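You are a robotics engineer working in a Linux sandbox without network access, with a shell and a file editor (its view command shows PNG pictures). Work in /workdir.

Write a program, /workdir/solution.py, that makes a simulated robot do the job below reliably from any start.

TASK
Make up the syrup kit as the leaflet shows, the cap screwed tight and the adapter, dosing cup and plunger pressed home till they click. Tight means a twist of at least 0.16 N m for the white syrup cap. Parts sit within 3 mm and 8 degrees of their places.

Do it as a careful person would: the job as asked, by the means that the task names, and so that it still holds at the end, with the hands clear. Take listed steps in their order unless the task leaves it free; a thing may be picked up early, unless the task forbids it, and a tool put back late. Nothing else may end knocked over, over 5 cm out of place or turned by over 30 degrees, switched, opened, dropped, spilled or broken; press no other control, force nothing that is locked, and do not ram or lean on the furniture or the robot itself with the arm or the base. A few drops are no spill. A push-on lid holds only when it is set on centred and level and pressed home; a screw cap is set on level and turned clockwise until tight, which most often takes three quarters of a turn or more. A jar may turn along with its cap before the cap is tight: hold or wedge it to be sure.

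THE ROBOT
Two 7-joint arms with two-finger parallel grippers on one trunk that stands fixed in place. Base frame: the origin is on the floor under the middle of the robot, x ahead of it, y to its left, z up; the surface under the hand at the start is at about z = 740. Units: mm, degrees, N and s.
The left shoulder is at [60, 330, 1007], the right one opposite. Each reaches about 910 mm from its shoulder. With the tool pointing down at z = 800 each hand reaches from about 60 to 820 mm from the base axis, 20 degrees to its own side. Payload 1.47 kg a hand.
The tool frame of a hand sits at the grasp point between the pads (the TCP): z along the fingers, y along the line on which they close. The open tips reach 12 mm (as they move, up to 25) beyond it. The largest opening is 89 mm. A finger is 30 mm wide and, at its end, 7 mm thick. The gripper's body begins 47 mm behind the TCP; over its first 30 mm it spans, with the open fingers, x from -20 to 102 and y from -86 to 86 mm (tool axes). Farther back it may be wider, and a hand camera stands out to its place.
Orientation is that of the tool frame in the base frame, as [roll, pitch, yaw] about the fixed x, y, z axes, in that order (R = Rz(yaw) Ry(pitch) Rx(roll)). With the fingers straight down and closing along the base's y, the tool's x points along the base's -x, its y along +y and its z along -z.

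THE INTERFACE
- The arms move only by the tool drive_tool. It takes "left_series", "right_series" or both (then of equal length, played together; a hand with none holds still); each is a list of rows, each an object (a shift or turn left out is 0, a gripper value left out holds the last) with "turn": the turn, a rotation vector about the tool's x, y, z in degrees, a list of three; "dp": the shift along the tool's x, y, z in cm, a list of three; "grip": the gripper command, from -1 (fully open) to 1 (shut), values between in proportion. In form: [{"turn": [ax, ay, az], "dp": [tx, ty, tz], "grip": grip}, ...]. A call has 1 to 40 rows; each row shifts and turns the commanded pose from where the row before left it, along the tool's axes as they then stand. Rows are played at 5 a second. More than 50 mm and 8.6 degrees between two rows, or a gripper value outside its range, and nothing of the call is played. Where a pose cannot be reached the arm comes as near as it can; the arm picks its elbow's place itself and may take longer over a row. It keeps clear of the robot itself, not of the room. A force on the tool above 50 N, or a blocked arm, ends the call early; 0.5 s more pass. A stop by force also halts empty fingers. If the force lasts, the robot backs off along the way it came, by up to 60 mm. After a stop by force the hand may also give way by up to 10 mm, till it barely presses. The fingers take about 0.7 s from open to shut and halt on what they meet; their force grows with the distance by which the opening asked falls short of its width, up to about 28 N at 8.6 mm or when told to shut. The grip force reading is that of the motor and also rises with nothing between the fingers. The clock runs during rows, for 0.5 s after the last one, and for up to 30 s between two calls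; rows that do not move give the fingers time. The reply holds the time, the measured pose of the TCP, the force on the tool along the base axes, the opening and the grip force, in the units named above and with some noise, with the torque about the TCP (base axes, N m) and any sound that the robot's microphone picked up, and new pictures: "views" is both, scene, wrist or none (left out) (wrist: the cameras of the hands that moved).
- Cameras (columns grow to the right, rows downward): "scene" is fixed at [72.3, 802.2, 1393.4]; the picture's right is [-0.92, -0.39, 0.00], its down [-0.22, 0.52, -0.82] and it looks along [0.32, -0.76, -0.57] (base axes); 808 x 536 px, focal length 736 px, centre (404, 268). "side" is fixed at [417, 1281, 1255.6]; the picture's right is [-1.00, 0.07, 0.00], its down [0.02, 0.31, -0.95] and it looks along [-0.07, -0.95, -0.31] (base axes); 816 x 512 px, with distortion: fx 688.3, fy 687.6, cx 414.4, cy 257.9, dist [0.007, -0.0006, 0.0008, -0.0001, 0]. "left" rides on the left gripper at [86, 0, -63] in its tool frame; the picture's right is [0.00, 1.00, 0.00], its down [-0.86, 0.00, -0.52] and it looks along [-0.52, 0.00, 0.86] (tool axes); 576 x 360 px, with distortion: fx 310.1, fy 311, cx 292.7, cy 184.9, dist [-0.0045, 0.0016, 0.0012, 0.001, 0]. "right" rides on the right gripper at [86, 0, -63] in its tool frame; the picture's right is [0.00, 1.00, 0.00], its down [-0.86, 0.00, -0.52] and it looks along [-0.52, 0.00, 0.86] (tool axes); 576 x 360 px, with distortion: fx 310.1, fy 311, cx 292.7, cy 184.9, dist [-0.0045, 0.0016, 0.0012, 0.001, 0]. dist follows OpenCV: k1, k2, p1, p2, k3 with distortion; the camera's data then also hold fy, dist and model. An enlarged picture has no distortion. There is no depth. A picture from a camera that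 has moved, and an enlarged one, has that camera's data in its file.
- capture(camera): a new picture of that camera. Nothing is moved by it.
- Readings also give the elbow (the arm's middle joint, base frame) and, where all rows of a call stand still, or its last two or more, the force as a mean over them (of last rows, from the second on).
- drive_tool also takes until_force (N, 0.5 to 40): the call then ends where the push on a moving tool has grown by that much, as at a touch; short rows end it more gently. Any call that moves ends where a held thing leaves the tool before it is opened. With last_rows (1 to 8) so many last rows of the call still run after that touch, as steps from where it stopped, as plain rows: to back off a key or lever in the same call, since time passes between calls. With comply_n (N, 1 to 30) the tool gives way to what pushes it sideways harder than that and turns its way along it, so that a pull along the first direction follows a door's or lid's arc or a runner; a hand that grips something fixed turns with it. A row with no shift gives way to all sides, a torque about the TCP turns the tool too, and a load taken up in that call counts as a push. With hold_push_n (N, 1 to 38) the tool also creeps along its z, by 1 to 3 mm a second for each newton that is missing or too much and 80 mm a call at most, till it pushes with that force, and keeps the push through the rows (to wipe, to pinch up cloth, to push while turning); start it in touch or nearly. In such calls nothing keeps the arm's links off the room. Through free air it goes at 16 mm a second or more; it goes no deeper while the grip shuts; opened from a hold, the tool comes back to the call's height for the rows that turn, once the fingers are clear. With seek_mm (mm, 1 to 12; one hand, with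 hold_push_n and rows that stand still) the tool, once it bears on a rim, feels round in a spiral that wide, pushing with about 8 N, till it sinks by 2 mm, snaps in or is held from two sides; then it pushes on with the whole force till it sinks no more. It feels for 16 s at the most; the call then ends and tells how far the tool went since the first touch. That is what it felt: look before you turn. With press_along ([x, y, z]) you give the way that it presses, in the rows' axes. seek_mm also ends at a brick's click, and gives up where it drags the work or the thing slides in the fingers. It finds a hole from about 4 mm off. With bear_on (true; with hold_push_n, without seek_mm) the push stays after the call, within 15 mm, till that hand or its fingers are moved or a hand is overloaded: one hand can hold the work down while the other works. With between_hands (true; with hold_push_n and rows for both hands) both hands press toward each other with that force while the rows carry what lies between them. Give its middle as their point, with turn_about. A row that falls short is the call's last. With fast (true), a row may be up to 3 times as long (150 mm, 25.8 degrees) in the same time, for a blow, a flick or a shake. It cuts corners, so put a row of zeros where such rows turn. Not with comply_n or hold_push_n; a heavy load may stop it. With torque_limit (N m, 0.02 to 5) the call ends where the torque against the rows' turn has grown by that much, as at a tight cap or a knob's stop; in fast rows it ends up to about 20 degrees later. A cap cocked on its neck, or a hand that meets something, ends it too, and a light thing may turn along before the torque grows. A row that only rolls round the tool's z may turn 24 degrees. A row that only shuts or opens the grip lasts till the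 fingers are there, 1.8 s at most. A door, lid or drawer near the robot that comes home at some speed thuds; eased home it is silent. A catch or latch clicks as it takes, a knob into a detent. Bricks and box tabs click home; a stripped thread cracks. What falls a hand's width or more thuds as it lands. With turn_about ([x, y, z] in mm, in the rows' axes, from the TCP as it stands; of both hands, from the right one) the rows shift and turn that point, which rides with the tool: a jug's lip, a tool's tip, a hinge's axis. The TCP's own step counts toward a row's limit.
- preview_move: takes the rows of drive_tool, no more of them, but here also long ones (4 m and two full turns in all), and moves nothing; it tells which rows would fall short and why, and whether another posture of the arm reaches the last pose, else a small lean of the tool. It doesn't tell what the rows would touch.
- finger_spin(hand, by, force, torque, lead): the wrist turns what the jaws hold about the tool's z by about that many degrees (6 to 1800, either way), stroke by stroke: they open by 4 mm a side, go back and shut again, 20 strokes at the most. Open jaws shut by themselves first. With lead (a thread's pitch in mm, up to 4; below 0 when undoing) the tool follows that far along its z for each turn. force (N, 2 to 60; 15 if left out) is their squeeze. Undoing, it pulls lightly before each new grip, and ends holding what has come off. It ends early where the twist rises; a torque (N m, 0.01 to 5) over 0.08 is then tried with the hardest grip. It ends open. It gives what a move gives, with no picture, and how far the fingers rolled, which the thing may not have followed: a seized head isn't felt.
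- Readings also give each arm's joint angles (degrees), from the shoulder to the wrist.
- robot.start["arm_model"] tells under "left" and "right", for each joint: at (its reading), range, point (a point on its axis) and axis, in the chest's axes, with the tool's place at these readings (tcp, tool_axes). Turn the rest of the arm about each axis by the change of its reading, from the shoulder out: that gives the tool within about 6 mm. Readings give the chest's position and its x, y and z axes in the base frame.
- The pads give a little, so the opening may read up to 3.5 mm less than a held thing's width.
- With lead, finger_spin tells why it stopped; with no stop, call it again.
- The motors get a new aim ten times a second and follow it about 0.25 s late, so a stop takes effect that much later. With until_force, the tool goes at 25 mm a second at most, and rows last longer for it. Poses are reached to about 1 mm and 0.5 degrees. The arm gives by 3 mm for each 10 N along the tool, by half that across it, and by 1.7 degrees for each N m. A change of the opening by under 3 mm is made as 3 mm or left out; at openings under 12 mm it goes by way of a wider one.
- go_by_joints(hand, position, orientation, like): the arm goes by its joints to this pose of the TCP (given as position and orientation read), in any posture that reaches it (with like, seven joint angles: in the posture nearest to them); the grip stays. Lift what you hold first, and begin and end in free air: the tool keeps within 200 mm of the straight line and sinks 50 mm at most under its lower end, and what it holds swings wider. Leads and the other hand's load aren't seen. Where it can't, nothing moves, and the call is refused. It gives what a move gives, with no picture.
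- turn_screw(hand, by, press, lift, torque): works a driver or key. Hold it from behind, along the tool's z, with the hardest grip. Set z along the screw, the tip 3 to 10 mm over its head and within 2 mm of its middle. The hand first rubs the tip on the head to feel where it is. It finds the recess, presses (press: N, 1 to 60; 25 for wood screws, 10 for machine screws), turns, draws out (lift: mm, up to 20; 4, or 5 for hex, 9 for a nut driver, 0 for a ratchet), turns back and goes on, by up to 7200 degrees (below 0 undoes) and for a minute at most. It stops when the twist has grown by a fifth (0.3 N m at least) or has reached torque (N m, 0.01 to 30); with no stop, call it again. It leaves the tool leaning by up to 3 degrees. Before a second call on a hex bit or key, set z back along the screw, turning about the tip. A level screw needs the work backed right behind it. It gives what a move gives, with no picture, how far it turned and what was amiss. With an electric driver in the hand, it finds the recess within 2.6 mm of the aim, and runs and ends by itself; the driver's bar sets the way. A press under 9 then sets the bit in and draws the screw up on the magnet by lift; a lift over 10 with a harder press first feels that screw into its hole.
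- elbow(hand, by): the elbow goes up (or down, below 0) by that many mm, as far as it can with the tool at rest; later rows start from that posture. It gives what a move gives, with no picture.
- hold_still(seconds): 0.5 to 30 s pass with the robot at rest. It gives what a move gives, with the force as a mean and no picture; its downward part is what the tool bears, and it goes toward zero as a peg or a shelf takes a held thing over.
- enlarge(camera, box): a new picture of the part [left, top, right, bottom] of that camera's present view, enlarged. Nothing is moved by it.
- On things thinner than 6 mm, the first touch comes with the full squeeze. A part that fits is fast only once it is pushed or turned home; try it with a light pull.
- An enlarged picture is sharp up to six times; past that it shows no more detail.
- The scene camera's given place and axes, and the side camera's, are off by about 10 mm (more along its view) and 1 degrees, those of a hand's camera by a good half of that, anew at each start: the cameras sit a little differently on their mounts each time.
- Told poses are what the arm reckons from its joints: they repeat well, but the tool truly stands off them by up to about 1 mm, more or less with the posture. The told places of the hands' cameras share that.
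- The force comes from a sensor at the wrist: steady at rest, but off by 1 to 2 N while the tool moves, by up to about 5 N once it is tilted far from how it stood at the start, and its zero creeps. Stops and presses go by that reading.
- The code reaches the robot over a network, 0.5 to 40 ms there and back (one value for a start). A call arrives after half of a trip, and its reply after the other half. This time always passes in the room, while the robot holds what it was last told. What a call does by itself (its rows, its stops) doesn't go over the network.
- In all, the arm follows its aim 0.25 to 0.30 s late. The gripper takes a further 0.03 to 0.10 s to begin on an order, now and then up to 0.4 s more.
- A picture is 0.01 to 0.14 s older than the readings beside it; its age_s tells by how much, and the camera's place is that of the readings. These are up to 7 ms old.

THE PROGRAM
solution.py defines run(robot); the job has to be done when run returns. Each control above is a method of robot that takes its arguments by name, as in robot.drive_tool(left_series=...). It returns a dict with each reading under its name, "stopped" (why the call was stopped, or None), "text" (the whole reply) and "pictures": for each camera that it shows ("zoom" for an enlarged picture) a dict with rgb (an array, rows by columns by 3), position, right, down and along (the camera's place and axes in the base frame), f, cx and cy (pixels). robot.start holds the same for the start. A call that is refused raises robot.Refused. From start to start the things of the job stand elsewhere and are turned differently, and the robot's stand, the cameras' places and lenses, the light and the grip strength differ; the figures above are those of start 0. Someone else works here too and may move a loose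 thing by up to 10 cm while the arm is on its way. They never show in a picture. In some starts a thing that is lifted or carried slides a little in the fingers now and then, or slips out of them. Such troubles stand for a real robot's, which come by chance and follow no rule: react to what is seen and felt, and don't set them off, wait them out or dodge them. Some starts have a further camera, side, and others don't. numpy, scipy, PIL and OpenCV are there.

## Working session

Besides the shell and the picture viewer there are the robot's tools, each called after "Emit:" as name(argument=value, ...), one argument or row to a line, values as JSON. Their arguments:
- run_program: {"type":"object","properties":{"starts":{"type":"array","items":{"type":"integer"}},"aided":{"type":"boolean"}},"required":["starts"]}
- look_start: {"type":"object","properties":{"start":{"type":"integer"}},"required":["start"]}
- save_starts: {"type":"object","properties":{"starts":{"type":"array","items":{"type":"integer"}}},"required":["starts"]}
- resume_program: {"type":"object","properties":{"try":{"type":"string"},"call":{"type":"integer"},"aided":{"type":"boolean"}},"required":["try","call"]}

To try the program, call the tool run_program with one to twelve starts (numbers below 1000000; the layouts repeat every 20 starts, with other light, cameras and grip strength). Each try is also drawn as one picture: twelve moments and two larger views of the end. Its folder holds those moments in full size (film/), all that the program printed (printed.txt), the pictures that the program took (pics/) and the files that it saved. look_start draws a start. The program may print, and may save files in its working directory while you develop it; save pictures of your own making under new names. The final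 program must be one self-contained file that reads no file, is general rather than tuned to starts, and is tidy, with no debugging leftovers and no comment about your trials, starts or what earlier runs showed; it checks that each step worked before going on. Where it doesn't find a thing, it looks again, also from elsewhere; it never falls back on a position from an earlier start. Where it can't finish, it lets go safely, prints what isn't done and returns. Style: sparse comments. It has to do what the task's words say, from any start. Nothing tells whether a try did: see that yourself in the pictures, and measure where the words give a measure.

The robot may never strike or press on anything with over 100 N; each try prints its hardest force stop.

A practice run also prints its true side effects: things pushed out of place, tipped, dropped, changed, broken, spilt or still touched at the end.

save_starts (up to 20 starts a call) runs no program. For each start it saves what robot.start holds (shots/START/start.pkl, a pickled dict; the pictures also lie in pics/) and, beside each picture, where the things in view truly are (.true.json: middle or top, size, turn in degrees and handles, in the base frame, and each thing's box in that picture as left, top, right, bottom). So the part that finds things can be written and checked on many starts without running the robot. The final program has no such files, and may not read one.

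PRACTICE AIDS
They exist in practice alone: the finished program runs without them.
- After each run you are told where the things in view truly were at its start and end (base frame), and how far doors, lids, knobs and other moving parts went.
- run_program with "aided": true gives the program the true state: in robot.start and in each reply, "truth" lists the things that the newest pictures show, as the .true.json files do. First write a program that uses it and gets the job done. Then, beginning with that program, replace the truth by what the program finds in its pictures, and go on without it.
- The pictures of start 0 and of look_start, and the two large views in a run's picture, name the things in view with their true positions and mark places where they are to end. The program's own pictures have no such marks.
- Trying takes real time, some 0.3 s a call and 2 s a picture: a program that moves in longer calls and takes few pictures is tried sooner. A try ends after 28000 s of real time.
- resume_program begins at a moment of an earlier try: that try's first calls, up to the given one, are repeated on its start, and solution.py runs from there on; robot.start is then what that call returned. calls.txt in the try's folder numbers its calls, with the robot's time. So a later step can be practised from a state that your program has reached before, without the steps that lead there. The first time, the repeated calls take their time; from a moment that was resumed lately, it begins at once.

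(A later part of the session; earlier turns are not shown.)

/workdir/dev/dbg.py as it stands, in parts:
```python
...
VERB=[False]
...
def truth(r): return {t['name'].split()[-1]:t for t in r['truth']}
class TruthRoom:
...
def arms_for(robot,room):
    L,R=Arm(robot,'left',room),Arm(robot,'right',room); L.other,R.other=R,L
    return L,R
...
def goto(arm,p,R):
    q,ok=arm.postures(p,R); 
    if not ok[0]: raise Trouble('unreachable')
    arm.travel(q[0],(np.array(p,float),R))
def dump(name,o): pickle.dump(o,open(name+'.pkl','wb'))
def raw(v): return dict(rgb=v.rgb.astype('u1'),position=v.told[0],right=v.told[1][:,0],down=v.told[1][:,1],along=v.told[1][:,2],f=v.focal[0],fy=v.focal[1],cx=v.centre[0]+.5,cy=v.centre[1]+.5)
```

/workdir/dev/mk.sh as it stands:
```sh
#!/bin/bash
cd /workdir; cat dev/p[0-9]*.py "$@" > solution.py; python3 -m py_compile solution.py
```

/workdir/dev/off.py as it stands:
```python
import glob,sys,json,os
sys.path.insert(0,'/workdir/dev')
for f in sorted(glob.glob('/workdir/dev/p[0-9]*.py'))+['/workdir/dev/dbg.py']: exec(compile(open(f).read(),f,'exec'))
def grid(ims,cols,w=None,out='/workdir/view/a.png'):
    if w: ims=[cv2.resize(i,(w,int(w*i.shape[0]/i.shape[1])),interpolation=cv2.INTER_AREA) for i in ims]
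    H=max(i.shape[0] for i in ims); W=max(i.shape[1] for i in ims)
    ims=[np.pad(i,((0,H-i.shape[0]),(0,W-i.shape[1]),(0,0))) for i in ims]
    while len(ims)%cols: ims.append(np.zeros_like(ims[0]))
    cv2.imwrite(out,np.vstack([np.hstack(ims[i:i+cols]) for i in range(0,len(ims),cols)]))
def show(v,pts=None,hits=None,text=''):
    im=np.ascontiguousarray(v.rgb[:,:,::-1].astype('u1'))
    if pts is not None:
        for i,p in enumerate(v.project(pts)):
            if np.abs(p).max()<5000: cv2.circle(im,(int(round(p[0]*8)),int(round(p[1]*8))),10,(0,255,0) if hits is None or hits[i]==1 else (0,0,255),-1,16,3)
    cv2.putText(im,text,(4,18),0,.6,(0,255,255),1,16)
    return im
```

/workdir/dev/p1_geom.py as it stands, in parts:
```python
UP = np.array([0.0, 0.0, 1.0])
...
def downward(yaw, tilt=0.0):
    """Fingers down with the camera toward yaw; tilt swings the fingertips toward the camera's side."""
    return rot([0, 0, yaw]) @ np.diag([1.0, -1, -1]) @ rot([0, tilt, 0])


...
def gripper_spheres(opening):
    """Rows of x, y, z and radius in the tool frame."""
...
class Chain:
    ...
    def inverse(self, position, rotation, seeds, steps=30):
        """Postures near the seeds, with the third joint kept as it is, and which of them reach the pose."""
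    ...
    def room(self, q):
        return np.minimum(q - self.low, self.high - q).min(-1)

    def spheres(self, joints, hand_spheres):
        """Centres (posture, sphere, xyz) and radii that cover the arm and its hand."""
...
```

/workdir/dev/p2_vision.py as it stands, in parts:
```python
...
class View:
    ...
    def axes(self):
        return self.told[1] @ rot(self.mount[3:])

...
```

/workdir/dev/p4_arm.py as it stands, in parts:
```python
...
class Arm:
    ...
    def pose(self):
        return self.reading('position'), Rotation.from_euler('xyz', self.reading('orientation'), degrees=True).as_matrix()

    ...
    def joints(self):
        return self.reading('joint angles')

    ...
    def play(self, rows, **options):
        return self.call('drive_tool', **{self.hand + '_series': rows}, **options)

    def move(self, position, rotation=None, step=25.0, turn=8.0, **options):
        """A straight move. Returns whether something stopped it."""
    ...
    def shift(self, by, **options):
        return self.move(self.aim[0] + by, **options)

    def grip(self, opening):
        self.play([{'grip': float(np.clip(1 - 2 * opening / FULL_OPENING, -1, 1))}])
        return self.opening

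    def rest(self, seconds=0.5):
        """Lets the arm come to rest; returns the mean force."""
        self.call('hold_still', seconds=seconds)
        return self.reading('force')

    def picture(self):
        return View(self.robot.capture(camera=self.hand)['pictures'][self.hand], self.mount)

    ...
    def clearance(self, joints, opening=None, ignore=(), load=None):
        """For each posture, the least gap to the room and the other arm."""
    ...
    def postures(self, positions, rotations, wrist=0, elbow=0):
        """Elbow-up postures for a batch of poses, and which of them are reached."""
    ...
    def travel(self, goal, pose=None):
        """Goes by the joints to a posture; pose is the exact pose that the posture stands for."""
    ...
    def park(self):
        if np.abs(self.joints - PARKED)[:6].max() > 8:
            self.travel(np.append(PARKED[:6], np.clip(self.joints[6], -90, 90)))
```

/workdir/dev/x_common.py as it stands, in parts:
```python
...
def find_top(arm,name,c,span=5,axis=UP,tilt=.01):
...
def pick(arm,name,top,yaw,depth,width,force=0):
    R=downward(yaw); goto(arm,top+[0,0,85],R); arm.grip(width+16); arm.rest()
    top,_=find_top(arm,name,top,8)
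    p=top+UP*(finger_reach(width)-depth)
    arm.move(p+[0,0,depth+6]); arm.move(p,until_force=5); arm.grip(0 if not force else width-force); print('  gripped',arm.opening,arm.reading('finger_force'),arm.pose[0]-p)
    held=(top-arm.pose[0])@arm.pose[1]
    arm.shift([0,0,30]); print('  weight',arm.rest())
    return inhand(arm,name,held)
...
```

```bash
cd /workdir; cat > dev/e6.py <<'EOF'
def tr(robot,*names):
    T=truth(robot.capture(camera='scene'))
    print('   TRUE',*[(n,np.round(T[n]['centre'],1).tolist(),round(T[n]['yaw'],1),{k:v for k,v in T[n].items() if k not in('name','centre','yaw','size','box','box_px')}) for n in names if n in T]); return T
def run(robot):
    T=tr(robot,'cap','bottle'); room=TruthRoom(T); L,R=arms_for(robot,room); a=L
    a.mount[:]=[-5.46,1.19,5.61,-.39,.17,-.4]; yaw=-130; Rd=downward(yaw)
    print(a.chain.low,a.chain.high)
    held=pick(a,'cap',room.things['cap'].top-[0,0,.9],yaw,12,32); del room.things['cap']
    if a.opening<20: return
    mouth=np.array([454.48,63.78,847.3])
    def over(target,held,height,gap,back=0):
        return target+UP*(height+gap)-Rd@held-back*Rd[:,0]
    a.shift([0,0,90]); a.move(over(mouth,held,19,15,35)); a.rest()
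    top,_=find_top(a,'adapter',mouth+[0,0,2]); VERB[0]=True
    a.move(over(top,held,19,3)); a.rest(); print(a.pose[0]-a.aim[0])
    a.move(over(top,held,19,-22),until_force=3,step=2); print('cap top over adapter',(a.pose[0]+Rd@held-top)); a.rest()
    tr(robot,'cap','bottle','holder'); print(a.joints)
EOF
dev/mk.sh dev/dbg.py dev/x_common.py dev/e6.py
```

```text
(no output)
```

Emit:
resume_program(
  try="010_start12",
  call=74,
  aided=true,
)

```text
start 12: the program ran to its end; ended at 93 s after 12 calls; force stops 0; side effects: none; picture: runs/011_start12/film.png
truly, at the start (base frame, mm): beige kit holder middle [451.0, 43.0, 766.0], turned -93.0 degrees; brown syrup bottle middle [351.0, 102.0, 795.0], turned -47.0 degrees; oral syringe barrel middle [423.0, -48.0, 758.0], turned -134.0 degrees; teal neck adapter middle [441.0, 234.0, 754.0], turned -175.0 degrees; white syrup cap middle [376.0, 208.0, 758.0], turned -53.0 degrees; clear dosing cup middle [509.0, -56.0, 759.0], turned 81.0 degrees; purple plunger middle [373.0, -128.0, 788.0], turned -93.0 degrees; syrup work board middle [421.0, 45.0, 757.0], turned -93.0 degrees; syrup leaflet middle [744.0, 62.0, 873.0], turned -87.0 degrees
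truly, at the end (base frame, mm): beige kit holder middle [452.0, 42.0, 766.0], turned -93.0 degrees; brown syrup bottle middle [454.0, 63.0, 799.0], turned -52.0 degrees; oral syringe barrel middle [420.0, -52.0, 758.0], turned -135.0 degrees; teal neck adapter middle [454.0, 63.0, 841.0], turned -172.0 degrees; white syrup cap middle [374.0, 217.0, 758.0], turned -53.0 degrees; clear dosing cup middle [509.0, -56.0, 759.0], turned 81.0 degrees; purple plunger middle [373.0, -128.0, 788.0], turned -93.0 degrees; syrup work board middle [421.0, 45.0, 757.0], turned -93.0 degrees; syrup leaflet middle [744.0, 62.0, 873.0], turned -87.0 degrees
   TRUE ('cap', [376.0, 208.0, 758.0], -53.0, {'tilt': 0, 'foot_top_z': [748.0, 768.0]}) ('bottle', [454.0, 63.0, 799.0], -52.0, {'tilt': 0, 'foot_top_z': [752.0, 846.0]})
[-175. -116. -175.   -3. -175.  -95. -175.] [175. 118. 175. 181. 175. 178. 175.]
   top cap [376.72 208.8  767.38] sup 0.97 moved [0.72 0.8  0.28]
  gripped 30.8 26.7 [-0.32  0.7   0.27]
  weight [ 0.4  0.1 -0.3]
```

```bash
cd /workdir; cat runs/011_start12/printed.txt | tail -5; python3 - <<'EOF'
s=open('dev/e6.py').read()
s=s.replace("""    held=pick(a,'cap',room.things['cap'].top-[0,0,.9],yaw,12,32); del room.things['cap']
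    if a.opening<20: return
""","""    for k in range(3):
        T=tr(robot,'cap')
        held=pick(a,'cap',np.array(T['cap']['centre'])+[0,0,9.1],yaw,12,32)
        if a.opening>20: break
        a.shift([0,0,50]); a.shift([0,80,100])
    else: return
    del room.things['cap']
""")
open('dev/e6.py','w').write(s)
EOF
dev/mk.sh dev/dbg.py dev/x_common.py dev/e6.py
```

```text
   TRUE ('cap', [376.0, 208.0, 758.0], -53.0, {'tilt': 0, 'foot_top_z': [748.0, 768.0]}) ('bottle', [454.0, 63.0, 799.0], -52.0, {'tilt': 0, 'foot_top_z': [752.0, 846.0]})
[-175. -116. -175.   -3. -175.  -95. -175.] [175. 118. 175. 181. 175. 178. 175.]
   top cap [376.72 208.8  767.38] sup 0.97 moved [0.72 0.8  0.28]
  gripped 30.8 26.7 [-0.32  0.7   0.27]
  weight [ 0.4  0.1 -0.3]
```

Emit:
resume_program(
  try="010_start12",
  call=74,
  aided=true,
)

```text
start 12: the program ran to its end; ended at 102 s after 22 calls; force stops 0; side effects: syrup cap is still touched; picture: runs/012_start12/film.png
truly, at the start (base frame, mm): beige kit holder middle [451.0, 43.0, 766.0], turned -93.0 degrees; brown syrup bottle middle [351.0, 102.0, 795.0], turned -47.0 degrees; oral syringe barrel middle [423.0, -48.0, 758.0], turned -134.0 degrees; teal neck adapter middle [441.0, 234.0, 754.0], turned -175.0 degrees; white syrup cap middle [376.0, 208.0, 758.0], turned -53.0 degrees; clear dosing cup middle [509.0, -56.0, 759.0], turned 81.0 degrees; purple plunger middle [373.0, -128.0, 788.0], turned -93.0 degrees; syrup work board middle [421.0, 45.0, 757.0], turned -93.0 degrees; syrup leaflet middle [744.0, 62.0, 873.0], turned -87.0 degrees
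truly, at the end (base frame, mm): beige kit holder middle [452.0, 42.0, 766.0], turned -93.0 degrees; brown syrup bottle middle [454.0, 63.0, 799.0], turned -52.0 degrees; oral syringe barrel middle [420.0, -52.0, 758.0], turned -135.0 degrees; teal neck adapter middle [454.0, 63.0, 841.0], turned -172.0 degrees; white syrup cap middle [454.0, 63.0, 846.0], turned -53.0 degrees; clear dosing cup middle [509.0, -56.0, 759.0], turned 81.0 degrees; purple plunger middle [373.0, -128.0, 788.0], turned -93.0 degrees; syrup work board middle [421.0, 45.0, 757.0], turned -93.0 degrees; syrup leaflet middle [744.0, 62.0, 873.0], turned -87.0 degrees
   TRUE ('cap', [376.0, 208.0, 758.0], -53.0, {'tilt': 0, 'foot_top_z': [748.0, 768.0]}) ('bottle', [454.0, 63.0, 799.0], -52.0, {'tilt': 0, 'foot_top_z': [752.0, 846.0]})
[-175. -116. -175.   -3. -175.  -95. -175.] [175. 118. 175. 181. 175. 178. 175.]
   TRUE ('cap', [376.0, 208.0, 758.0], -53.0, {'tilt': 0, 'foot_top_z': [748.0, 768.0]})
   top cap [376.76 208.79 767.12] sup 0.99 moved [0.76 0.79 0.02]
  gripped 30.8 26.9 [-0.46  0.51  0.13]
  weight [ 0.3  0.2 -0.3]
   top adapter [454.34  63.46 849.36] sup 1.0 moved [-0.14 -0.32  0.06]
  l drive t 97.8 [454.0, 64.5, 884.3] F [0.2, -0.1, -0.3] T [0.01, 0.04, 0.01] w 30.8 27.3
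  l hold_ t 98.8 [454.2, 64.6, 884.4] F [0.6, 0.0, -0.3] T [0.0, 0.09, 0.01] w 30.8 26.7
[-0.17  1.1   0.36]
  l drive t 101.5 [454.1, 64.1, 866.8] F [0.0, -0.1, 0.2] T [0.05, 0.03, 0.01] w 30.8 27.3 stop 11 (left): FORCE
cap top over adapter [-0.27  0.6   4.76]
  l hold_ t 102.5 [454.1, 64.1, 866.8] F [0.2, -0.1, 0.1] T [0.03, 0.04, 0.0] w 30.8 26.5
   TRUE ('cap', [454.0, 63.0, 846.0], -53.0, {'tilt': 0, 'foot_top_z': [836.0, 856.0]}) ('bottle', [454.0, 63.0, 799.0], -52.0, {'tilt': 0, 'foot_top_z': [752.0, 846.0]}) ('holder', [452.0, 42.0, 766.0], -93.0, {'tilt': 0, 'foot_top_z': [748.0, 784.0]})
[ 28.    8.5   6.  124.2  -1.   47.3 -95.3]
```

```bash
cd /workdir; tail -3 runs/012_start12/calls.txt; cat > dev/e7.py <<'EOF'
def tr(robot,*names):
    T=truth(robot.capture(camera='scene'))
    print('   TRUE',*[(n,T[n]['centre'],T[n]['yaw'],T[n]['tilt']) for n in names if n in T]); return T
def run(robot):
    T=tr(robot,'cap','bottle'); room=TruthRoom(T); L,R=arms_for(robot,room); a=L; VERB[0]=True
    for k in range(8):
        if a.joints[6]>130 or a.joints[6]<-140:
            break
        a.play([{'turn':[0,0,10]}]*4,hold_push_n=6,torque_limit=.2); print(a.joints[6]); tr(robot,'cap','bottle','holder')
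        if a.reply['stopped']: break
EOF
dev/mk.sh dev/dbg.py dev/x_common.py dev/e7.py
```

```text
94 101.5 s drive_tool
95 102.5 s hold_still
96 102.5 s capture
```

Emit:
resume_program(
  try="012_start12",
  call=96,
  aided=true,
)

```text
start 12: the program ran to its end; ended at 105 s after 5 calls; force stops 0; side effects: syrup cap is still touched; picture: runs/013_start12/film.png
truly, at the start (base frame, mm): beige kit holder middle [451.0, 43.0, 766.0], turned -93.0 degrees; brown syrup bottle middle [351.0, 102.0, 795.0], turned -47.0 degrees; oral syringe barrel middle [423.0, -48.0, 758.0], turned -134.0 degrees; teal neck adapter middle [441.0, 234.0, 754.0], turned -175.0 degrees; white syrup cap middle [376.0, 208.0, 758.0], turned -53.0 degrees; clear dosing cup middle [509.0, -56.0, 759.0], turned 81.0 degrees; purple plunger middle [373.0, -128.0, 788.0], turned -93.0 degrees; syrup work board middle [421.0, 45.0, 757.0], turned -93.0 degrees; syrup leaflet middle [744.0, 62.0, 873.0], turned -87.0 degrees
truly, at the end (base frame, mm): beige kit holder middle [453.0, 42.0, 766.0], turned -93.0 degrees; brown syrup bottle middle [454.0, 63.0, 799.0], turned -58.0 degrees; oral syringe barrel middle [420.0, -52.0, 758.0], turned -135.0 degrees; teal neck adapter middle [454.0, 63.0, 841.0], turned -178.0 degrees; white syrup cap middle [454.0, 63.0, 845.0], turned -133.0 degrees; clear dosing cup middle [509.0, -56.0, 759.0], turned 81.0 degrees; purple plunger middle [373.0, -128.0, 788.0], turned -93.0 degrees; syrup work board middle [421.0, 45.0, 757.0], turned -93.0 degrees; syrup leaflet middle [744.0, 62.0, 873.0], turned -87.0 degrees
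   TRUE ('cap', [454.0, 63.0, 846.0], -53.0, 0) ('bottle', [454.0, 63.0, 799.0], -52.0, 0)
  l drive t 103.9 [454.7, 63.4, 866.6] F [0.2, -0.3, 4.6] T [0.05, 0.14, 0.02] w 30.8 27.0
-134.5
   TRUE ('cap', [454.0, 63.0, 845.0], -93.0, 0) ('bottle', [454.0, 63.0, 799.0], -57.0, 0) ('holder', [452.0, 42.0, 766.0], -93.0, 0)
  l drive t 105.2 [454.9, 62.9, 866.2] F [0.2, -0.7, 4.5] T [-0.1, 0.08, 0.02] w 30.8 26.8
-174.0
   TRUE ('cap', [454.0, 63.0, 845.0], -133.0, 0) ('bottle', [454.0, 63.0, 799.0], -58.0, 0) ('holder', [453.0, 42.0, 766.0], -93.0, 0)
```

```bash
cd /workdir; cat > dev/e7.py <<'EOF'
def tr(robot,*names):
    T=truth(robot.capture(camera='scene'))
    print('   TRUE',*[(n,T[n]['centre'],T[n]['yaw'],T[n]['tilt']) for n in names if n in T]); return T
def run(robot):
    T=tr(robot,'cap','bottle'); room=TruthRoom(T); L,R=arms_for(robot,room); a=L; VERB[0]=True
    for s in range(3):
        a.grip(44); n=int((160-a.joints[6])/20); a.play([{'turn':[0,0,-20]}]*n); a.grip(0); tr(robot,'cap','bottle')
        for k in range(5):
            a.play([{'turn':[0,0,10]}]*6,hold_push_n=6,torque_limit=.2); tr(robot,'cap','bottle')
            if a.reply['stopped']: return
EOF
dev/mk.sh dev/dbg.py dev/x_common.py dev/e7.py
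```

```text
(no output)
```

Emit:
resume_program(
  try="012_start12",
  call=96,
  aided=true,
)

```text
start 12: the program ran to its end; ended at 146 s after 43 calls; force stops 0; side effects: syrup cap is still touched; picture: runs/014_start12/film.png
truly, at the start (base frame, mm): beige kit holder middle [451.0, 43.0, 766.0], turned -93.0 degrees; brown syrup bottle middle [351.0, 102.0, 795.0], turned -47.0 degrees; oral syringe barrel middle [423.0, -48.0, 758.0], turned -134.0 degrees; teal neck adapter middle [441.0, 234.0, 754.0], turned -175.0 degrees; white syrup cap middle [376.0, 208.0, 758.0], turned -53.0 degrees; clear dosing cup middle [509.0, -56.0, 759.0], turned 81.0 degrees; purple plunger middle [373.0, -128.0, 788.0], turned -93.0 degrees; syrup work board middle [421.0, 45.0, 757.0], turned -93.0 degrees; syrup leaflet middle [744.0, 62.0, 873.0], turned -87.0 degrees
truly, at the end (base frame, mm): beige kit holder middle [454.0, 41.0, 766.0], turned -96.0 degrees; brown syrup bottle middle [457.0, 63.0, 799.0], turned -74.0 degrees; oral syringe barrel middle [420.0, -52.0, 758.0], turned -135.0 degrees; white syrup cap middle [456.0, 63.0, 841.0], turned 127.0 degrees; clear dosing cup middle [509.0, -56.0, 759.0], turned 81.0 degrees; purple plunger middle [373.0, -128.0, 788.0], turned -93.0 degrees; syrup work board middle [421.0, 45.0, 757.0], turned -93.0 degrees; syrup leaflet middle [744.0, 62.0, 873.0], turned -87.0 degrees
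0.4, -0.1, 0.0] T [0.02, 0.06, 0.0] w 43.9 0.1
  l drive t 121.2 [454.3, 64.0, 860.8] F [0.2, 0.2, -0.1] T [-0.03, 0.04, -0.01] w 43.9 0.1
  l drive t 122.1 [454.4, 64.0, 860.9] F [0.5, 0.1, -0.1] T [-0.01, 0.04, 0.0] w 30.8 27.2
   TRUE ('cap', [455.0, 63.0, 843.0], 7.0, 0) ('bottle', [455.0, 63.0, 799.0], -63.0, 0)
  l drive t 123.9 [455.3, 63.3, 860.2] F [0.4, 0.9, 5.0] T [0.08, 0.13, 0.01] w 30.8 26.8
   TRUE ('cap', [455.0, 62.0, 843.0], -53.0, 1) ('bottle', [455.0, 62.0, 799.0], -67.0, 0)
  l drive t 125.9 [455.4, 62.9, 859.7] F [0.6, -0.1, 6.2] T [0.07, 0.09, 0.01] w 30.8 26.8
   TRUE ('cap', [455.0, 63.0, 842.0], -113.0, 1) ('bottle', [455.0, 63.0, 799.0], -69.0, 1)
  l drive t 127.6 [455.2, 62.4, 859.1] F [-0.2, -0.8, 5.4] T [0.01, 0.09, 0.01] w 30.8 26.7
   TRUE ('cap', [455.0, 63.0, 842.0], -173.0, 0) ('bottle', [455.0, 63.0, 799.0], -72.0, 0)
  l drive t 129.4 [454.8, 63.3, 858.7] F [-0.3, -0.3, 5.8] T [0.03, 0.06, 0.02] w 30.8 27.1
   TRUE ('cap', [456.0, 64.0, 841.0], 127.0, 0) ('bottle', [456.0, 64.0, 799.0], -78.0, 0)
  l drive t 131.1 [455.3, 63.6, 858.8] F [-0.9, 1.3, 6.8] T [0.04, 0.11, 0.02] w 30.8 27.0
   TRUE ('cap', [457.0, 63.0, 841.0], 67.0, 0) ('bottle', [457.0, 63.0, 799.0], -134.0, 0)
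  l drive t 132.5 [455.4, 63.7, 859.0] F [0.2, 0.0, -0.3] T [-0.01, 0.01, -0.01] w 43.9 0.1
  l drive t 136.1 [454.2, 64.2, 855.1] F [0.4, 0.1, -0.4] T [-0.01, 0.05, 0.0] w 43.9 0.0
  l drive t 137.0 [454.4, 64.2, 855.2] F [0.7, 0.0, -0.1] T [0.02, 0.05, 0.0] w 31.1 27.0
   TRUE ('cap', [455.0, 63.0, 841.0], 67.0, 1) ('bottle', [456.0, 63.0, 799.0], -135.0, 1)
  l drive t 138.9 [455.6, 63.3, 854.8] F [0.2, 1.0, 6.5] T [0.05, 0.16, 0.07] w 31.1 26.5
   TRUE ('cap', [455.0, 62.0, 841.0], 7.0, 1) ('bottle', [456.0, 62.0, 799.0], 166.0, 1)
  l drive t 140.8 [455.5, 62.6, 854.8] F [0.0, 0.1, 6.4] T [0.12, 0.1, 0.01] w 31.1 27.1
   TRUE ('cap', [455.0, 63.0, 841.0], -53.0, 1) ('bottle', [455.0, 62.0, 799.0], 106.0, 1)
  l drive t 142.5 [455.3, 62.9, 854.7] F [-0.1, 0.5, 6.3] T [0.15, 0.1, 0.02] w 31.1 26.8
   TRUE ('cap', [455.0, 64.0, 841.0], -113.0, 0) ('bottle', [455.0, 64.0, 799.0], 46.0, 0)
  l drive t 144.3 [455.4, 62.7, 854.8] F [0.2, -0.8, 5.5] T [-0.04, 0.05, 0.03] w 31.1 27.5
   TRUE ('cap', [456.0, 63.0, 841.0], -173.0, 0) ('bottle', [457.0, 63.0, 799.0], -14.0, 0)
  l drive t 146.1 [455.0, 62.7, 854.8] F [0.3, 0.2, 4.8] T [0.01, 0.08, 0.01] w 31.1 26.9
   TRUE ('cap', [456.0, 63.0, 841.0], 127.0, 0) ('bottle', [457.0, 63.0, 799.0], -74.0, 0)
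```

```bash
cd /workdir; grep -n "13[0-9]\.[0-9] s" runs/014_start12/calls.txt; cat > dev/e7.py <<'EOF'
def tr(robot,*names):
    T=truth(robot.capture(camera='scene'))
    print('   TRUE',*[(n,T[n]['centre'],T[n]['yaw'],T[n]['tilt']) for n in names if n in T],'rel',(T['cap']['yaw']-T['bottle']['yaw'])%360); return T
def run(robot):
    T=tr(robot,'cap','bottle'); room=TruthRoom(T); L,R=arms_for(robot,room); a=L; VERB[0]=True
    for F in (12,20,28,36):
        a.play([{}]*5,hold_push_n=F,bear_on=True)
        a.play([{'turn':[0,0,3]}]*12,hold_push_n=F,torque_limit=.3,bear_on=True); tr(robot,'cap','bottle','holder'); a.rest(1)
EOF
dev/mk.sh dev/dbg.py dev/x_common.py dev/e7.py
```

```text
124:124 131.1 s drive_tool
125:125 131.2 s capture
126:126 132.5 s drive_tool
127:127 136.1 s drive_tool
128:128 137.0 s drive_tool
129:129 137.0 s capture
130:130 138.9 s drive_tool
131:131 138.9 s capture
```

Emit:
resume_program(
  try="014_start12",
  call=128,
  aided=true,
)

```text
start 12: the program ran to its end; ended at 164 s after 17 calls; force stops 0; side effects: syrup bottle is still touched; syrup cap is still touched; picture: runs/015_start12/film.png
truly, at the start (base frame, mm): beige kit holder middle [451.0, 43.0, 766.0], turned -93.0 degrees; brown syrup bottle middle [351.0, 102.0, 795.0], turned -47.0 degrees; oral syringe barrel middle [423.0, -48.0, 758.0], turned -134.0 degrees; teal neck adapter middle [441.0, 234.0, 754.0], turned -175.0 degrees; white syrup cap middle [376.0, 208.0, 758.0], turned -53.0 degrees; clear dosing cup middle [509.0, -56.0, 759.0], turned 81.0 degrees; purple plunger middle [373.0, -128.0, 788.0], turned -93.0 degrees; syrup work board middle [421.0, 45.0, 757.0], turned -93.0 degrees; syrup leaflet middle [744.0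, 62.0, 873.0], turned -87.0 degrees
truly, at the end (base frame, mm): beige kit holder middle [456.0, 38.0, 766.0], turned -99.0 degrees; brown syrup bottle middle [461.0, 59.0, 799.0], turned 135.0 degrees; oral syringe barrel middle [421.0, -52.0, 758.0], turned -135.0 degrees; white syrup cap middle [461.0, 59.0, 841.0], turned -40.0 degrees; clear dosing cup middle [510.0, -56.0, 759.0], turned 81.0 degrees; purple plunger middle [373.0, -129.0, 788.0], turned -93.0 degrees; syrup work board middle [421.0, 44.0, 757.0], turned -93.0 degrees; syrup leaflet middle [744.0, 62.0, 873.0], turned -87.0 degrees
   TRUE ('cap', [455.0, 63.0, 841.0], 67.0, 1) ('bottle', [456.0, 63.0, 799.0], -135.0, 1) rel 202.0
  l drive t 138.6 [456.3, 63.3, 854.5] F [-1.1, 2.7, 11.4] T [0.12, 0.2, -0.01] w 31.1 27.1
  l drive t 143.1 [456.7, 62.5, 854.4] F [-0.3, 0.9, 10.6] T [0.08, 0.24, 0.03] w 31.1 27.0
   TRUE ('cap', [457.0, 61.0, 841.0], 31.0, 1) ('bottle', [457.0, 61.0, 799.0], -163.0, 0) ('holder', [454.0, 40.0, 766.0], -96.0, 0) rel 194.0
  l hold_ t 144.7 [456.7, 62.4, 854.4] F [-0.4, 0.8, 10.6] T [0.06, 0.2, -0.01] w 31.1 27.0
  l drive t 146.2 [457.5, 61.6, 854.2] F [-1.9, 2.5, 19.2] T [0.13, 0.37, -0.02] w 31.1 26.6
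  l drive t 151.1 [458.7, 61.2, 854.3] F [-1.1, 1.2, 21.4] T [0.13, 0.3, 0.07] w 31.1 26.5
   TRUE ('cap', [458.0, 60.0, 841.0], -5.0, 0) ('bottle', [458.0, 60.0, 799.0], 167.0, 0) ('holder', [455.0, 39.0, 766.0], -97.0, 0) rel 188.0
  l hold_ t 152.7 [458.8, 61.1, 854.3] F [-0.7, 1.1, 21.3] T [0.11, 0.29, -0.01] w 31.1 26.9
  l drive t 154.2 [459.3, 60.6, 854.0] F [-2.1, 1.7, 27.7] T [0.22, 0.28, -0.01] w 31.1 27.0
  l drive t 158.3 [460.1, 59.9, 851.8] F [-0.1, 1.0, 25.6] T [0.19, 0.05, 0.07] w 31.1 26.3
   TRUE ('cap', [460.0, 60.0, 841.0], -38.0, 0) ('bottle', [459.0, 60.0, 799.0], 136.0, 0) ('holder', [455.0, 39.0, 766.0], -99.0, 0) rel 186.0
  l hold_ t 159.9 [460.1, 59.8, 851.7] F [-0.3, 0.2, 26.4] T [0.1, 0.1, -0.01] w 31.1 26.9
  l drive t 161.4 [461.1, 59.4, 846.3] F [-2.8, 2.7, 35.7] T [0.3, 0.27, -0.02] w 30.8 27.4
  l drive t 162.3 [461.5, 59.2, 846.9] F [-1.1, -0.2, 3.1] T [0.15, 0.23, 0.02] w 30.8 27.5 stop 3 (left): the torque grew by the amount asked; the commanded pose is now the measured one
   TRUE ('cap', [461.0, 59.0, 841.0], -40.0, 0) ('bottle', [460.0, 59.0, 799.0], 135.0, 0) ('holder', [456.0, 38.0, 766.0], -99.0, 0) rel 185.0
  l hold_ t 163.9 [461.9, 59.2, 846.9] F [-1.3, 0.1, 2.8] T [0.13, 0.08, -0.01] w 30.8 27.0
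```

```bash
cd /workdir; cat /tmp/tab.py | head -20; ls shots/0 shots/0/pics; cat > /tmp/hold.py <<'EOF'
exec(open('/workdir/dev/off.py').read())
class Rb:
    def __init__(s,st): s.start=st
def alltruth(s):
    T={}
    for f in glob.glob(f'/workdir/shots/{s}/pics/*.true.json'):
        d=json.load(open(f)); d=d if isinstance(d,list) else d.get('things',d)
        for t in d: T[t['name'].split()[-1]]=t
    return T
if __name__=='__main__':
  for s in range(20):
    st=pickle.load(open(f'/workdir/shots/{s}/start.pkl','rb')); T=alltruth(s)
    if 'holder' not in T or 'board' not in T: print(s,'missing'); continue
    room=TruthRoom(T); [room.things.pop(n,0) for n in('bottle','cap','adapter')]
    L,R=arms_for(Rb(st),room); H=room.things['holder']; c=H.centre-22.05*H.axes[:,0]; c[2]=752
    out=[]
    for low,up in((L,R),(R,L)):
      for name,tilt,z in(('camup15',-75,804),('camup22',-68,805),('camdn35',55,806),('camdn42',48,806)):
        az=np.arange(-180,180,15); good=[]
        # az: where the wrist stands, seen from the bottle
        Rs=np.array([downward(a+(180 if tilt<0 else 0),-tilt) for a in az])
        P=np.array([c[0],c[1],z])-Rs[:,:,2]*14
        best=np.full(len(az),-99.)
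        for w in(0,70,-70):
            q,ok=low.postures(P,Rs,wrist=w); g=np.where(ok,low.clearance(q,56,('other arm','holder')),-99); 
            for i in np.where(g>6)[0]:
                U=np.array([downward(az[i]+180+d) for d in(-25,0,25)]); qu,oku=up.postures(np.tile([c[0],c[1],863],(3,1)),U)
                if not oku.all() or np.ptp(qu[:,6])>90: continue
                A,ra=low.chain.spheres(q[i],gripper_spheres(40)); B,rb=up.chain.spheres(qu,gripper_spheres(44))
                d=(np.linalg.norm(A[0][None,:,None]-B[:,None],axis=-1)-ra[:,None]-rb).min()
                best[i]=max(best[i],min(g[i],d))
        out.append('%s %s:%2d/%2.0f'%(low.hand[0],name,(best>5).sum(),max(best.max(),-9)))
    print(s,c[:2].round(),*out)
EOF
time python3 /tmp/hold.py
```

```text
import pickle, json, glob
for s in range(20):
    d = pickle.load(open(f'shots/{s}/start.pkl','rb'))
    th={}
    for f in glob.glob(f'shots/{s}/pics/*.true.json'):
        for t in json.load(open(f))['things']: th[t['name']]=t
    print('start',s,list(d['pictures']), d['left_position'], d['right_position'], d['chest position'], d['chest axes'][0], 'scene', d['pictures']['scene']['position'])
    for n,t in th.items():
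        print('   ',n[:22].ljust(22),t['centre'],t['size'],t['yaw'],t['tilt'],t['foot_top_z'])
shots/0:
pics
start.pkl

shots/0/pics:
000_left.json
000_left.png
000_left.true.json
000_right.json
000_right.png
000_right.true.json
000_scene.json
000_scene.png
000_scene.true.json
000_side.json
000_side.png
000_side.true.json
0 [421.  72.] l camup15: 4/ 9 l camup22: 0/-5 l camdn35:10/ 6 l camdn42: 0/ 2 r camup15: 8/ 9 r camup22: 0/-5 r camdn35:10/ 6 r camdn42: 0/ 2
1 [409. -69.] l camup15: 7/ 9 l camup22: 0/-5 l camdn35:10/ 6 l camdn42: 0/ 2 r camup15: 3/ 9 r camup22: 0/-5 r camdn35:10/ 6 r camdn42: 0/ 2
2 [ 584. -106.] l camup15:10/ 9 l camup22: 0/-5 l camdn35:12/ 6 l camdn42: 0/ 2 r camup15: 8/ 9 r camup22: 0/-5 r camdn35:10/ 6 r camdn42: 0/ 2
3 [570. -43.] l camup15: 9/ 9 l camup22: 0/-5 l camdn35:12/ 6 l camdn42: 0/ 2 r camup15: 8/ 9 r camup22: 0/-5 r camdn35:11/ 6 r camdn42: 0/ 2
4 [519. -52.] l camup15: 9/ 9 l camup22: 0/-5 l camdn35:12/ 6 l camdn42: 0/ 2 r camup15: 6/ 9 r camup22: 0/-5 r camdn35:10/ 6 r camdn42: 0/ 2
5 [512.  42.] l camup15: 7/ 9 l camup22: 0/-5 l camdn35: 8/ 6 l camdn42: 0/ 2 r camup15: 8/ 9 r camup22: 0/-5 r camdn35:11/ 6 r camdn42: 0/ 2
6 [469. -85.] l camup15: 8/ 9 l camup22: 0/-5 l camdn35:11/ 6 l camdn42: 0/ 2 r camup15: 4/ 9 r camup22: 0/-5 r camdn35: 9/ 6 r camdn42: 0/ 2
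7 [408. 193.] l camup15: 1/ 8 l camup22: 0/-5 l camdn35: 9/ 6 l camdn42: 0/ 2 r camup15: 8/ 9 r camup22: 0/-5 r camdn35:11/ 6 r camdn42: 0/ 2
8 [465. 148.] l camup15: 4/ 9 l camup22: 0/-5 l camdn35:10/ 6 l camdn42: 0/ 2 r camup15: 8/ 9 r camup22: 0/-5 r camdn35:11/ 6 r camdn42: 0/ 2
9 [511.   2.] l camup15: 8/ 9 l camup22: 0/-5 l camdn35:12/ 6 l camdn42: 0/ 2 r camup15: 8/ 9 r camup22: 0/-5 r camdn35:12/ 6 r camdn42: 0/ 2
10 [ 421. -169.] l camup15: 9/ 9 l camup22: 0/-5 l camdn35:11/ 6 l camdn42: 0/ 2 r camup15: 1/ 9 r camup22: 0/-5 r camdn35:10/ 6 r camdn42: 0/ 2
11 [533. -95.] l camup15: 9/ 9 l camup22: 0/-5 l camdn35:11/ 6 l camdn42: 0/ 2 r camup15: 4/ 9 r camup22: 0/-5 r camdn35: 9/ 6 r camdn42: 0/ 2
12 [452.  65.] l camup15: 5/ 9 l camup22: 0/-5 l camdn35: 9/ 6 l camdn42: 0/ 2 r camup15: 7/ 9 r camup22: 0/-5 r camdn35:10/ 6 r camdn42: 0/ 2
13 [484.  17.] l camup15: 6/ 9 l camup22: 0/-5 l camdn35:11/ 6 l camdn42: 0/ 2 r camup15: 9/ 9 r camup22: 0/-5 r camdn35:12/ 6 r camdn42: 0/ 2
14 [520. 138.] l camup15: 6/ 9 l camup22: 0/-5 l camdn35:10/ 6 l camdn42: 0/ 2 r camup15: 8/ 9 r camup22: 0/-5 r camdn35:11/ 6 r camdn42: 0/ 2
15 [570.  29.] l camup15: 5/ 9 l camup22: 0/-5 l camdn35:10/ 6 l camdn42: 0/ 2 r camup15: 7/ 9 r camup22: 0/-5 r camdn35:10/ 6 r camdn42: 0/ 2
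16 [423.  54.] l camup15: 2/ 9 l camup22: 0/-5 l camdn35: 8/ 6 l camdn42: 0/ 2 r camup15: 7/ 9 r camup22: 0/-5 r camdn35: 9/ 6 r camdn42: 0/ 2
17 [472. -69.] l camup15: 8/ 9 l camup22: 0/-5 l camdn35:12/ 6 l camdn42: 0/ 2 r camup15: 4/ 9 r camup22: 0/-5 r camdn35: 9/ 6 r camdn42: 0/ 2
18 [465. 197.] l camup15: 4/ 9 l camup22: 0/-5 l camdn35: 9/ 6 l camdn42: 0/ 2 r camup15: 7/ 9 r camup22: 0/-5 r camdn35: 9/ 6 r camdn42: 0/ 2
19 [407.  43.] l camup15: 5/ 9 l camup22: 0/-5 l camdn35:10/ 6 l camdn42: 0/ 2 r camup15: 6/ 9 r camup22: 0/-5 r camdn35: 9/ 6 r camdn42: 0/ 2
real	0m39.659s
user	0m37.079s
sys	0m2.439s
```

```bash
cd /workdir; cat >> dev/x_common.py <<'EOF'
def tr(robot,*names):
    T=truth(robot.capture(camera='scene'))
    if names: print('   TRUE',*[(n,T[n]['centre'],T[n]['yaw'],T[n]['tilt']) for n in names if n in T],'rel',(T['cap']['yaw']-T['bottle']['yaw'])%360 if 'cap' in T and 'bottle' in T else '')
    return T
def best_posture(arm,P,Rs,opening,ignore,load=None):
    out=[]
    for w in(0,70,-70):
        q,ok=arm.postures(P,Rs,wrist=w); g=np.where(ok,arm.clearance(q,opening,ignore,load),-99)
        out+=[(min(g[i],25)-abs(q[i,4])/30,g[i],i,q[i]) for i in range(len(q))]
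    return sorted(out,key=lambda o:-o[0])
EOF
sed -i '/^def tr(/,/return T$/{/x_common/!b}' dev/e6.py
cat > dev/e8.py <<'EOF'
def run(robot):
    T=tr(robot,'cap','bottle'); room=TruthRoom(T); L,R=arms_for(robot,room); VERB[0]=True
    L.grip(50); L.shift([0,0,130]); T=tr(robot,'cap','bottle'); c=np.array(T['bottle']['centre'])
    for n in('cap','bottle','adapter'): room.things.pop(n,0)
    az=np.arange(-180,180,15); Rs=np.array([downward(a,-55) for a in az]); P=np.array([c[0],c[1],806])-Rs[:,:,2]*14
    o=best_posture(R,P,Rs,60,('holder','other arm')); print([(az[k[2]],round(k[1])) for k in o[:8]])
    i=[k for k in o if L.postures([c[0],c[1],863],downward(az[k[2]]+180))[1][0] and abs(L.postures([c[0],c[1],863],downward(az[k[2]]+180))[0][0,6])<140][0]
    q=i[3]; i=i[2]; print(az[i],q)
    U=downward(az[i]+180+25,-10); pu=np.array([c[0],c[1],851-7])-U[:,2]*18
    goto(L,pu+[0,0,130],U); R.grip(60)
    p0=P[i]-Rs[i][:,2]*60; q0,ok=R.chain.inverse(p0,Rs[i],q); R.travel(q0[0],(p0,Rs[i])); R.move(P[i],until_force=5); R.grip(0); tr(robot,'cap','bottle','holder')
    dump('low',raw(R.picture()))
    L.move(pu+[0,0,25]);L.move(pu,until_force=5); L.grip(0); tr(robot,'cap','bottle','holder')
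    robot.enlarge(camera='scene',box=[250,100,600,380])
    for lim in(.1,.16,.22,.3,.38,.6):
        ax=-UP@L.pose[1]
        L.play([{'turn':(ax*2).tolist()}]*8,torque_limit=lim,turn_about=[0,0,18]); print(lim,L.reply['right_torque']);tr(robot,'cap','bottle'); L.rest()
        L.grip(42); L.move(pu,U); L.grip(0)
EOF
dev/mk.sh dev/dbg.py dev/x_common.py dev/e8.py
```

```text
(no output)
```

Emit:
resume_program(
  try="014_start12",
  call=128,
  aided=true,
)

```text
start 12: the program crashed; ended at 145 s after 6 calls; force stops 0; side effects: none; picture: runs/016_start12/film.png
truly, at the start (base frame, mm): beige kit holder middle [451.0, 43.0, 766.0], turned -93.0 degrees; brown syrup bottle middle [351.0, 102.0, 795.0], turned -47.0 degrees; oral syringe barrel middle [423.0, -48.0, 758.0], turned -134.0 degrees; teal neck adapter middle [441.0, 234.0, 754.0], turned -175.0 degrees; white syrup cap middle [376.0, 208.0, 758.0], turned -53.0 degrees; clear dosing cup middle [509.0, -56.0, 759.0], turned 81.0 degrees; purple plunger middle [373.0, -128.0, 788.0], turned -93.0 degrees; syrup work board middle [421.0, 45.0, 757.0], turned -93.0 degrees; syrup leaflet middle [744.0, 62.0, 873.0], turned -87.0 degrees
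truly, at the end (base frame, mm): beige kit holder middle [454.0, 41.0, 766.0], turned -95.0 degrees; brown syrup bottle middle [456.0, 64.0, 799.0], turned -135.0 degrees; oral syringe barrel middle [420.0, -52.0, 758.0], turned -135.0 degrees; white syrup cap middle [456.0, 64.0, 841.0], turned 67.0 degrees; clear dosing cup middle [509.0, -56.0, 759.0], turned 81.0 degrees; purple plunger middle [373.0, -128.0, 788.0], turned -93.0 degrees; syrup work board middle [421.0, 45.0, 757.0], turned -93.0 degrees; syrup leaflet middle [744.0, 62.0, 873.0], turned -87.0 degrees
   TRUE ('cap', [455.0, 63.0, 841.0], 67.0, 1) ('bottle', [456.0, 63.0, 799.0], -135.0, 1) rel 202.0
  l drive t 138.0 [454.5, 64.2, 855.1] F [0.1, -0.1, -0.4] T [0.03, 0.03, 0.0] w 50.0 0.0
  l drive t 139.7 [453.6, 64.4, 985.1] F [0.4, -0.1, -0.4] T [0.02, 0.05, -0.01] w 50.0 0.0
   TRUE ('cap', [456.0, 64.0, 841.0], 67.0, 0) ('bottle', [456.0, 64.0, 799.0], -135.0, 0) rel 202.0
[(np.int64(-15), 18), (np.int64(-15), 18), (np.int64(-15), 18), (np.int64(105), 16), (np.int64(105), 16), (np.int64(105), 16), (np.int64(-30), 16), (np.int64(-30), 16)]
105 [ 61.53  66.02   0.    49.11 -36.15 107.14 -40.68]
  l go_by t 143.9 [457.9, 61.9, 991.9] F [0.7, -0.2, -0.3] T [0.03, 0.09, 0.01] w 50.0 0.1
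  r drive t 145.0 [268.1, -329.9, 1101.1] F [0.0, -0.1, -0.3] T [0.01, 0.0, 0.0] w 59.9 0.1
Traceback (most recent call last):
  File "solution.py", line 602, in run
    p0=P[i]-Rs[i][:,2]*60; q0,ok=R.chain.inverse(p0,Rs[i],q); R.travel(q0[0],(p0,Rs[i])); R.move(P[i],until_force=5); R.grip(0); tr(robot,'cap','bottle','holder')
                                                              ~~~~~~~~^^^^^^^^^^^^^^^^^^
  File "solution.py", line 476, in travel
    way = self.route(goal)
  File "solution.py", line 472, in route
    raise Trouble(f'no free way for the {self.hand} arm')
<run_path>.Trouble: no free way for the right arm
```

```bash
cd /workdir; python3 - <<'EOF'
s=open('dev/e8.py').read()
s=s.replace("o=best_posture(R,P,Rs,60,('holder','other arm')); print([(az[k[2]],round(k[1])) for k in o[:8]])","o=best_posture(R,P,Rs,60,('holder','other arm')); o=sorted(o,key=lambda k:-min(k[1],10)+abs((az[k[2]]+135+180)%360-180)/20); print([(int(az[k[2]]),round(k[1])) for k in o[:18]])")
s=s.replace("goto(L,pu+[0,0,130],U); R.grip(60)","L.park(); R.grip(60)")
s=s.replace("L.move(pu+[0,0,25]);","qq,ok=L.postures(pu+[0,0,110],U); print(L.clearance(qq)); L.travel(qq[0],(pu+[0,0,110],U)); L.move(pu+[0,0,25]);")
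open('dev/e8.py','w').write(s)
EOF
dev/mk.sh dev/dbg.py dev/x_common.py dev/e8.py
```

```text
(no output)
```

Emit:
resume_program(
  try="014_start12",
  call=128,
  aided=true,
)

```text
start 12: the program ran to its end; ended at 195 s after 56 calls; force stops 0; side effects: syrup bottle is still touched; syrup cap is still touched; picture: runs/017_start12/film.png
truly, at the start (base frame, mm): beige kit holder middle [451.0, 43.0, 766.0], turned -93.0 degrees; brown syrup bottle middle [351.0, 102.0, 795.0], turned -47.0 degrees; oral syringe barrel middle [423.0, -48.0, 758.0], turned -134.0 degrees; teal neck adapter middle [441.0, 234.0, 754.0], turned -175.0 degrees; white syrup cap middle [376.0, 208.0, 758.0], turned -53.0 degrees; clear dosing cup middle [509.0, -56.0, 759.0], turned 81.0 degrees; purple plunger middle [373.0, -128.0, 788.0], turned -93.0 degrees; syrup work board middle [421.0, 45.0, 757.0], turned -93.0 degrees; syrup leaflet middle [744.0, 62.0, 873.0], turned -87.0 degrees
truly, at the end (base frame, mm): beige kit holder middle [454.0, 41.0, 766.0], turned -95.0 degrees; brown syrup bottle middle [456.0, 64.0, 799.0], turned -137.0 degrees; oral syringe barrel middle [420.0, -52.0, 758.0], turned -135.0 degrees; white syrup cap middle [456.0, 64.0, 841.0], turned 42.0 degrees; clear dosing cup middle [509.0, -56.0, 759.0], turned 81.0 degrees; purple plunger middle [373.0, -128.0, 788.0], turned -93.0 degrees; syrup work board middle [421.0, 45.0, 757.0], turned -93.0 degrees; syrup leaflet middle [744.0, 62.0, 873.0], turned -87.0 degrees
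 amount asked; the commanded pose is now the measured one
0.22 [-0.09, -0.01, -0.03]
   TRUE ('cap', [456.0, 64.0, 841.0], 56.0, 0) ('bottle', [456.0, 64.0, 799.0], -135.0, 0) rel 191.0
  l hold_ t 173.4 [457.0, 67.3, 862.0] F [0.2, -0.2, -0.1] T [0.02, 0.03, -0.06] w 31.1 27.1
  l drive t 174.4 [457.1, 67.3, 862.0] F [0.2, -0.3, -0.3] T [0.04, 0.04, -0.01] w 42.5 0.0
  l drive t 175.1 [455.9, 67.4, 861.8] F [0.2, -0.3, -0.1] T [0.05, 0.02, -0.01] w 42.5 0.1
  l drive t 176.1 [456.3, 67.4, 861.9] F [0.8, 0.0, -0.1] T [0.05, 0.03, 0.05] w 31.7 27.2
  l drive t 179.5 [457.1, 67.0, 861.9] F [0.9, 0.1, -0.2] T [0.01, 0.04, -0.23] w 31.7 27.1 stop 8 (left): the torque grew by the amount asked; the commanded pose is now the measured one
0.3 [-0.1, -0.01, 0.16]
   TRUE ('cap', [456.0, 64.0, 841.0], 44.0, 0) ('bottle', [456.0, 64.0, 799.0], -136.0, 0) rel 180.0
  l hold_ t 180.5 [457.2, 67.1, 861.8] F [0.1, 0.4, -0.2] T [-0.01, 0.07, -0.3] w 31.7 26.8
  l drive t 181.5 [457.1, 67.2, 861.9] F [0.2, 0.0, -0.2] T [-0.01, 0.05, 0.0] w 41.6 0.0
  l drive t 182.4 [456.8, 67.6, 861.4] F [0.4, -0.1, -0.1] T [0.03, 0.06, -0.01] w 41.6 0.0
  l drive t 183.4 [456.9, 67.5, 861.6] F [-0.1, -0.1, -0.3] T [0.05, 0.05, 0.05] w 31.1 27.2
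  l drive t 184.4 [457.3, 67.3, 861.6] F [0.2, -0.1, -0.1] T [0.03, 0.06, -0.17] w 31.1 26.7 stop 3 (left): the torque grew by the amount asked; the commanded pose is now the measured one
0.38 [-0.08, -0.01, 0.1]
   TRUE ('cap', [457.0, 64.0, 841.0], 42.0, 0) ('bottle', [457.0, 64.0, 799.0], -137.0, 0) rel 179.0
  l hold_ t 185.5 [457.3, 67.3, 861.6] F [0.0, -0.1, -0.1] T [0.05, 0.04, -0.22] w 31.1 26.2
  l drive t 186.4 [457.3, 67.3, 861.6] F [0.3, -0.3, -0.2] T [0.04, 0.05, -0.01] w 42.5 0.1
  l drive t 187.2 [456.3, 67.1, 861.6] F [0.3, 0.1, -0.2] T [-0.02, 0.04, -0.02] w 42.5 0.2
  l drive t 188.1 [456.8, 67.0, 861.6] F [1.9, 0.4, -0.3] T [0.05, 0.06, -0.01] w 31.1 26.4
  l drive t 191.1 [458.1, 67.0, 861.7] F [3.5, 0.6, 0.0] T [-0.01, -0.06, 0.35] w 31.7 26.6
0.6 [-0.08, 0.0, -0.41]
   TRUE ('cap', [457.0, 63.0, 841.0], 41.0, 0) ('bottle', [457.0, 63.0, 799.0], -138.0, 0) rel 179.0
  l hold_ t 192.1 [458.0, 67.1, 861.7] F [3.0, 0.3, -0.3] T [-0.03, -0.06, 0.33] w 31.7 26.9
  l drive t 193.0 [457.0, 67.4, 861.7] F [0.5, -0.2, -0.4] T [0.02, 0.09, -0.01] w 41.6 0.2
  l drive t 194.0 [455.4, 67.6, 862.3] F [0.4, -0.1, -0.3] T [0.01, 0.06, -0.01] w 41.6 0.0
  l drive t 194.9 [456.3, 67.6, 862.6] F [2.8, 0.0, -0.3] T [0.02, 0.0, 0.01] w 31.1 26.8
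```

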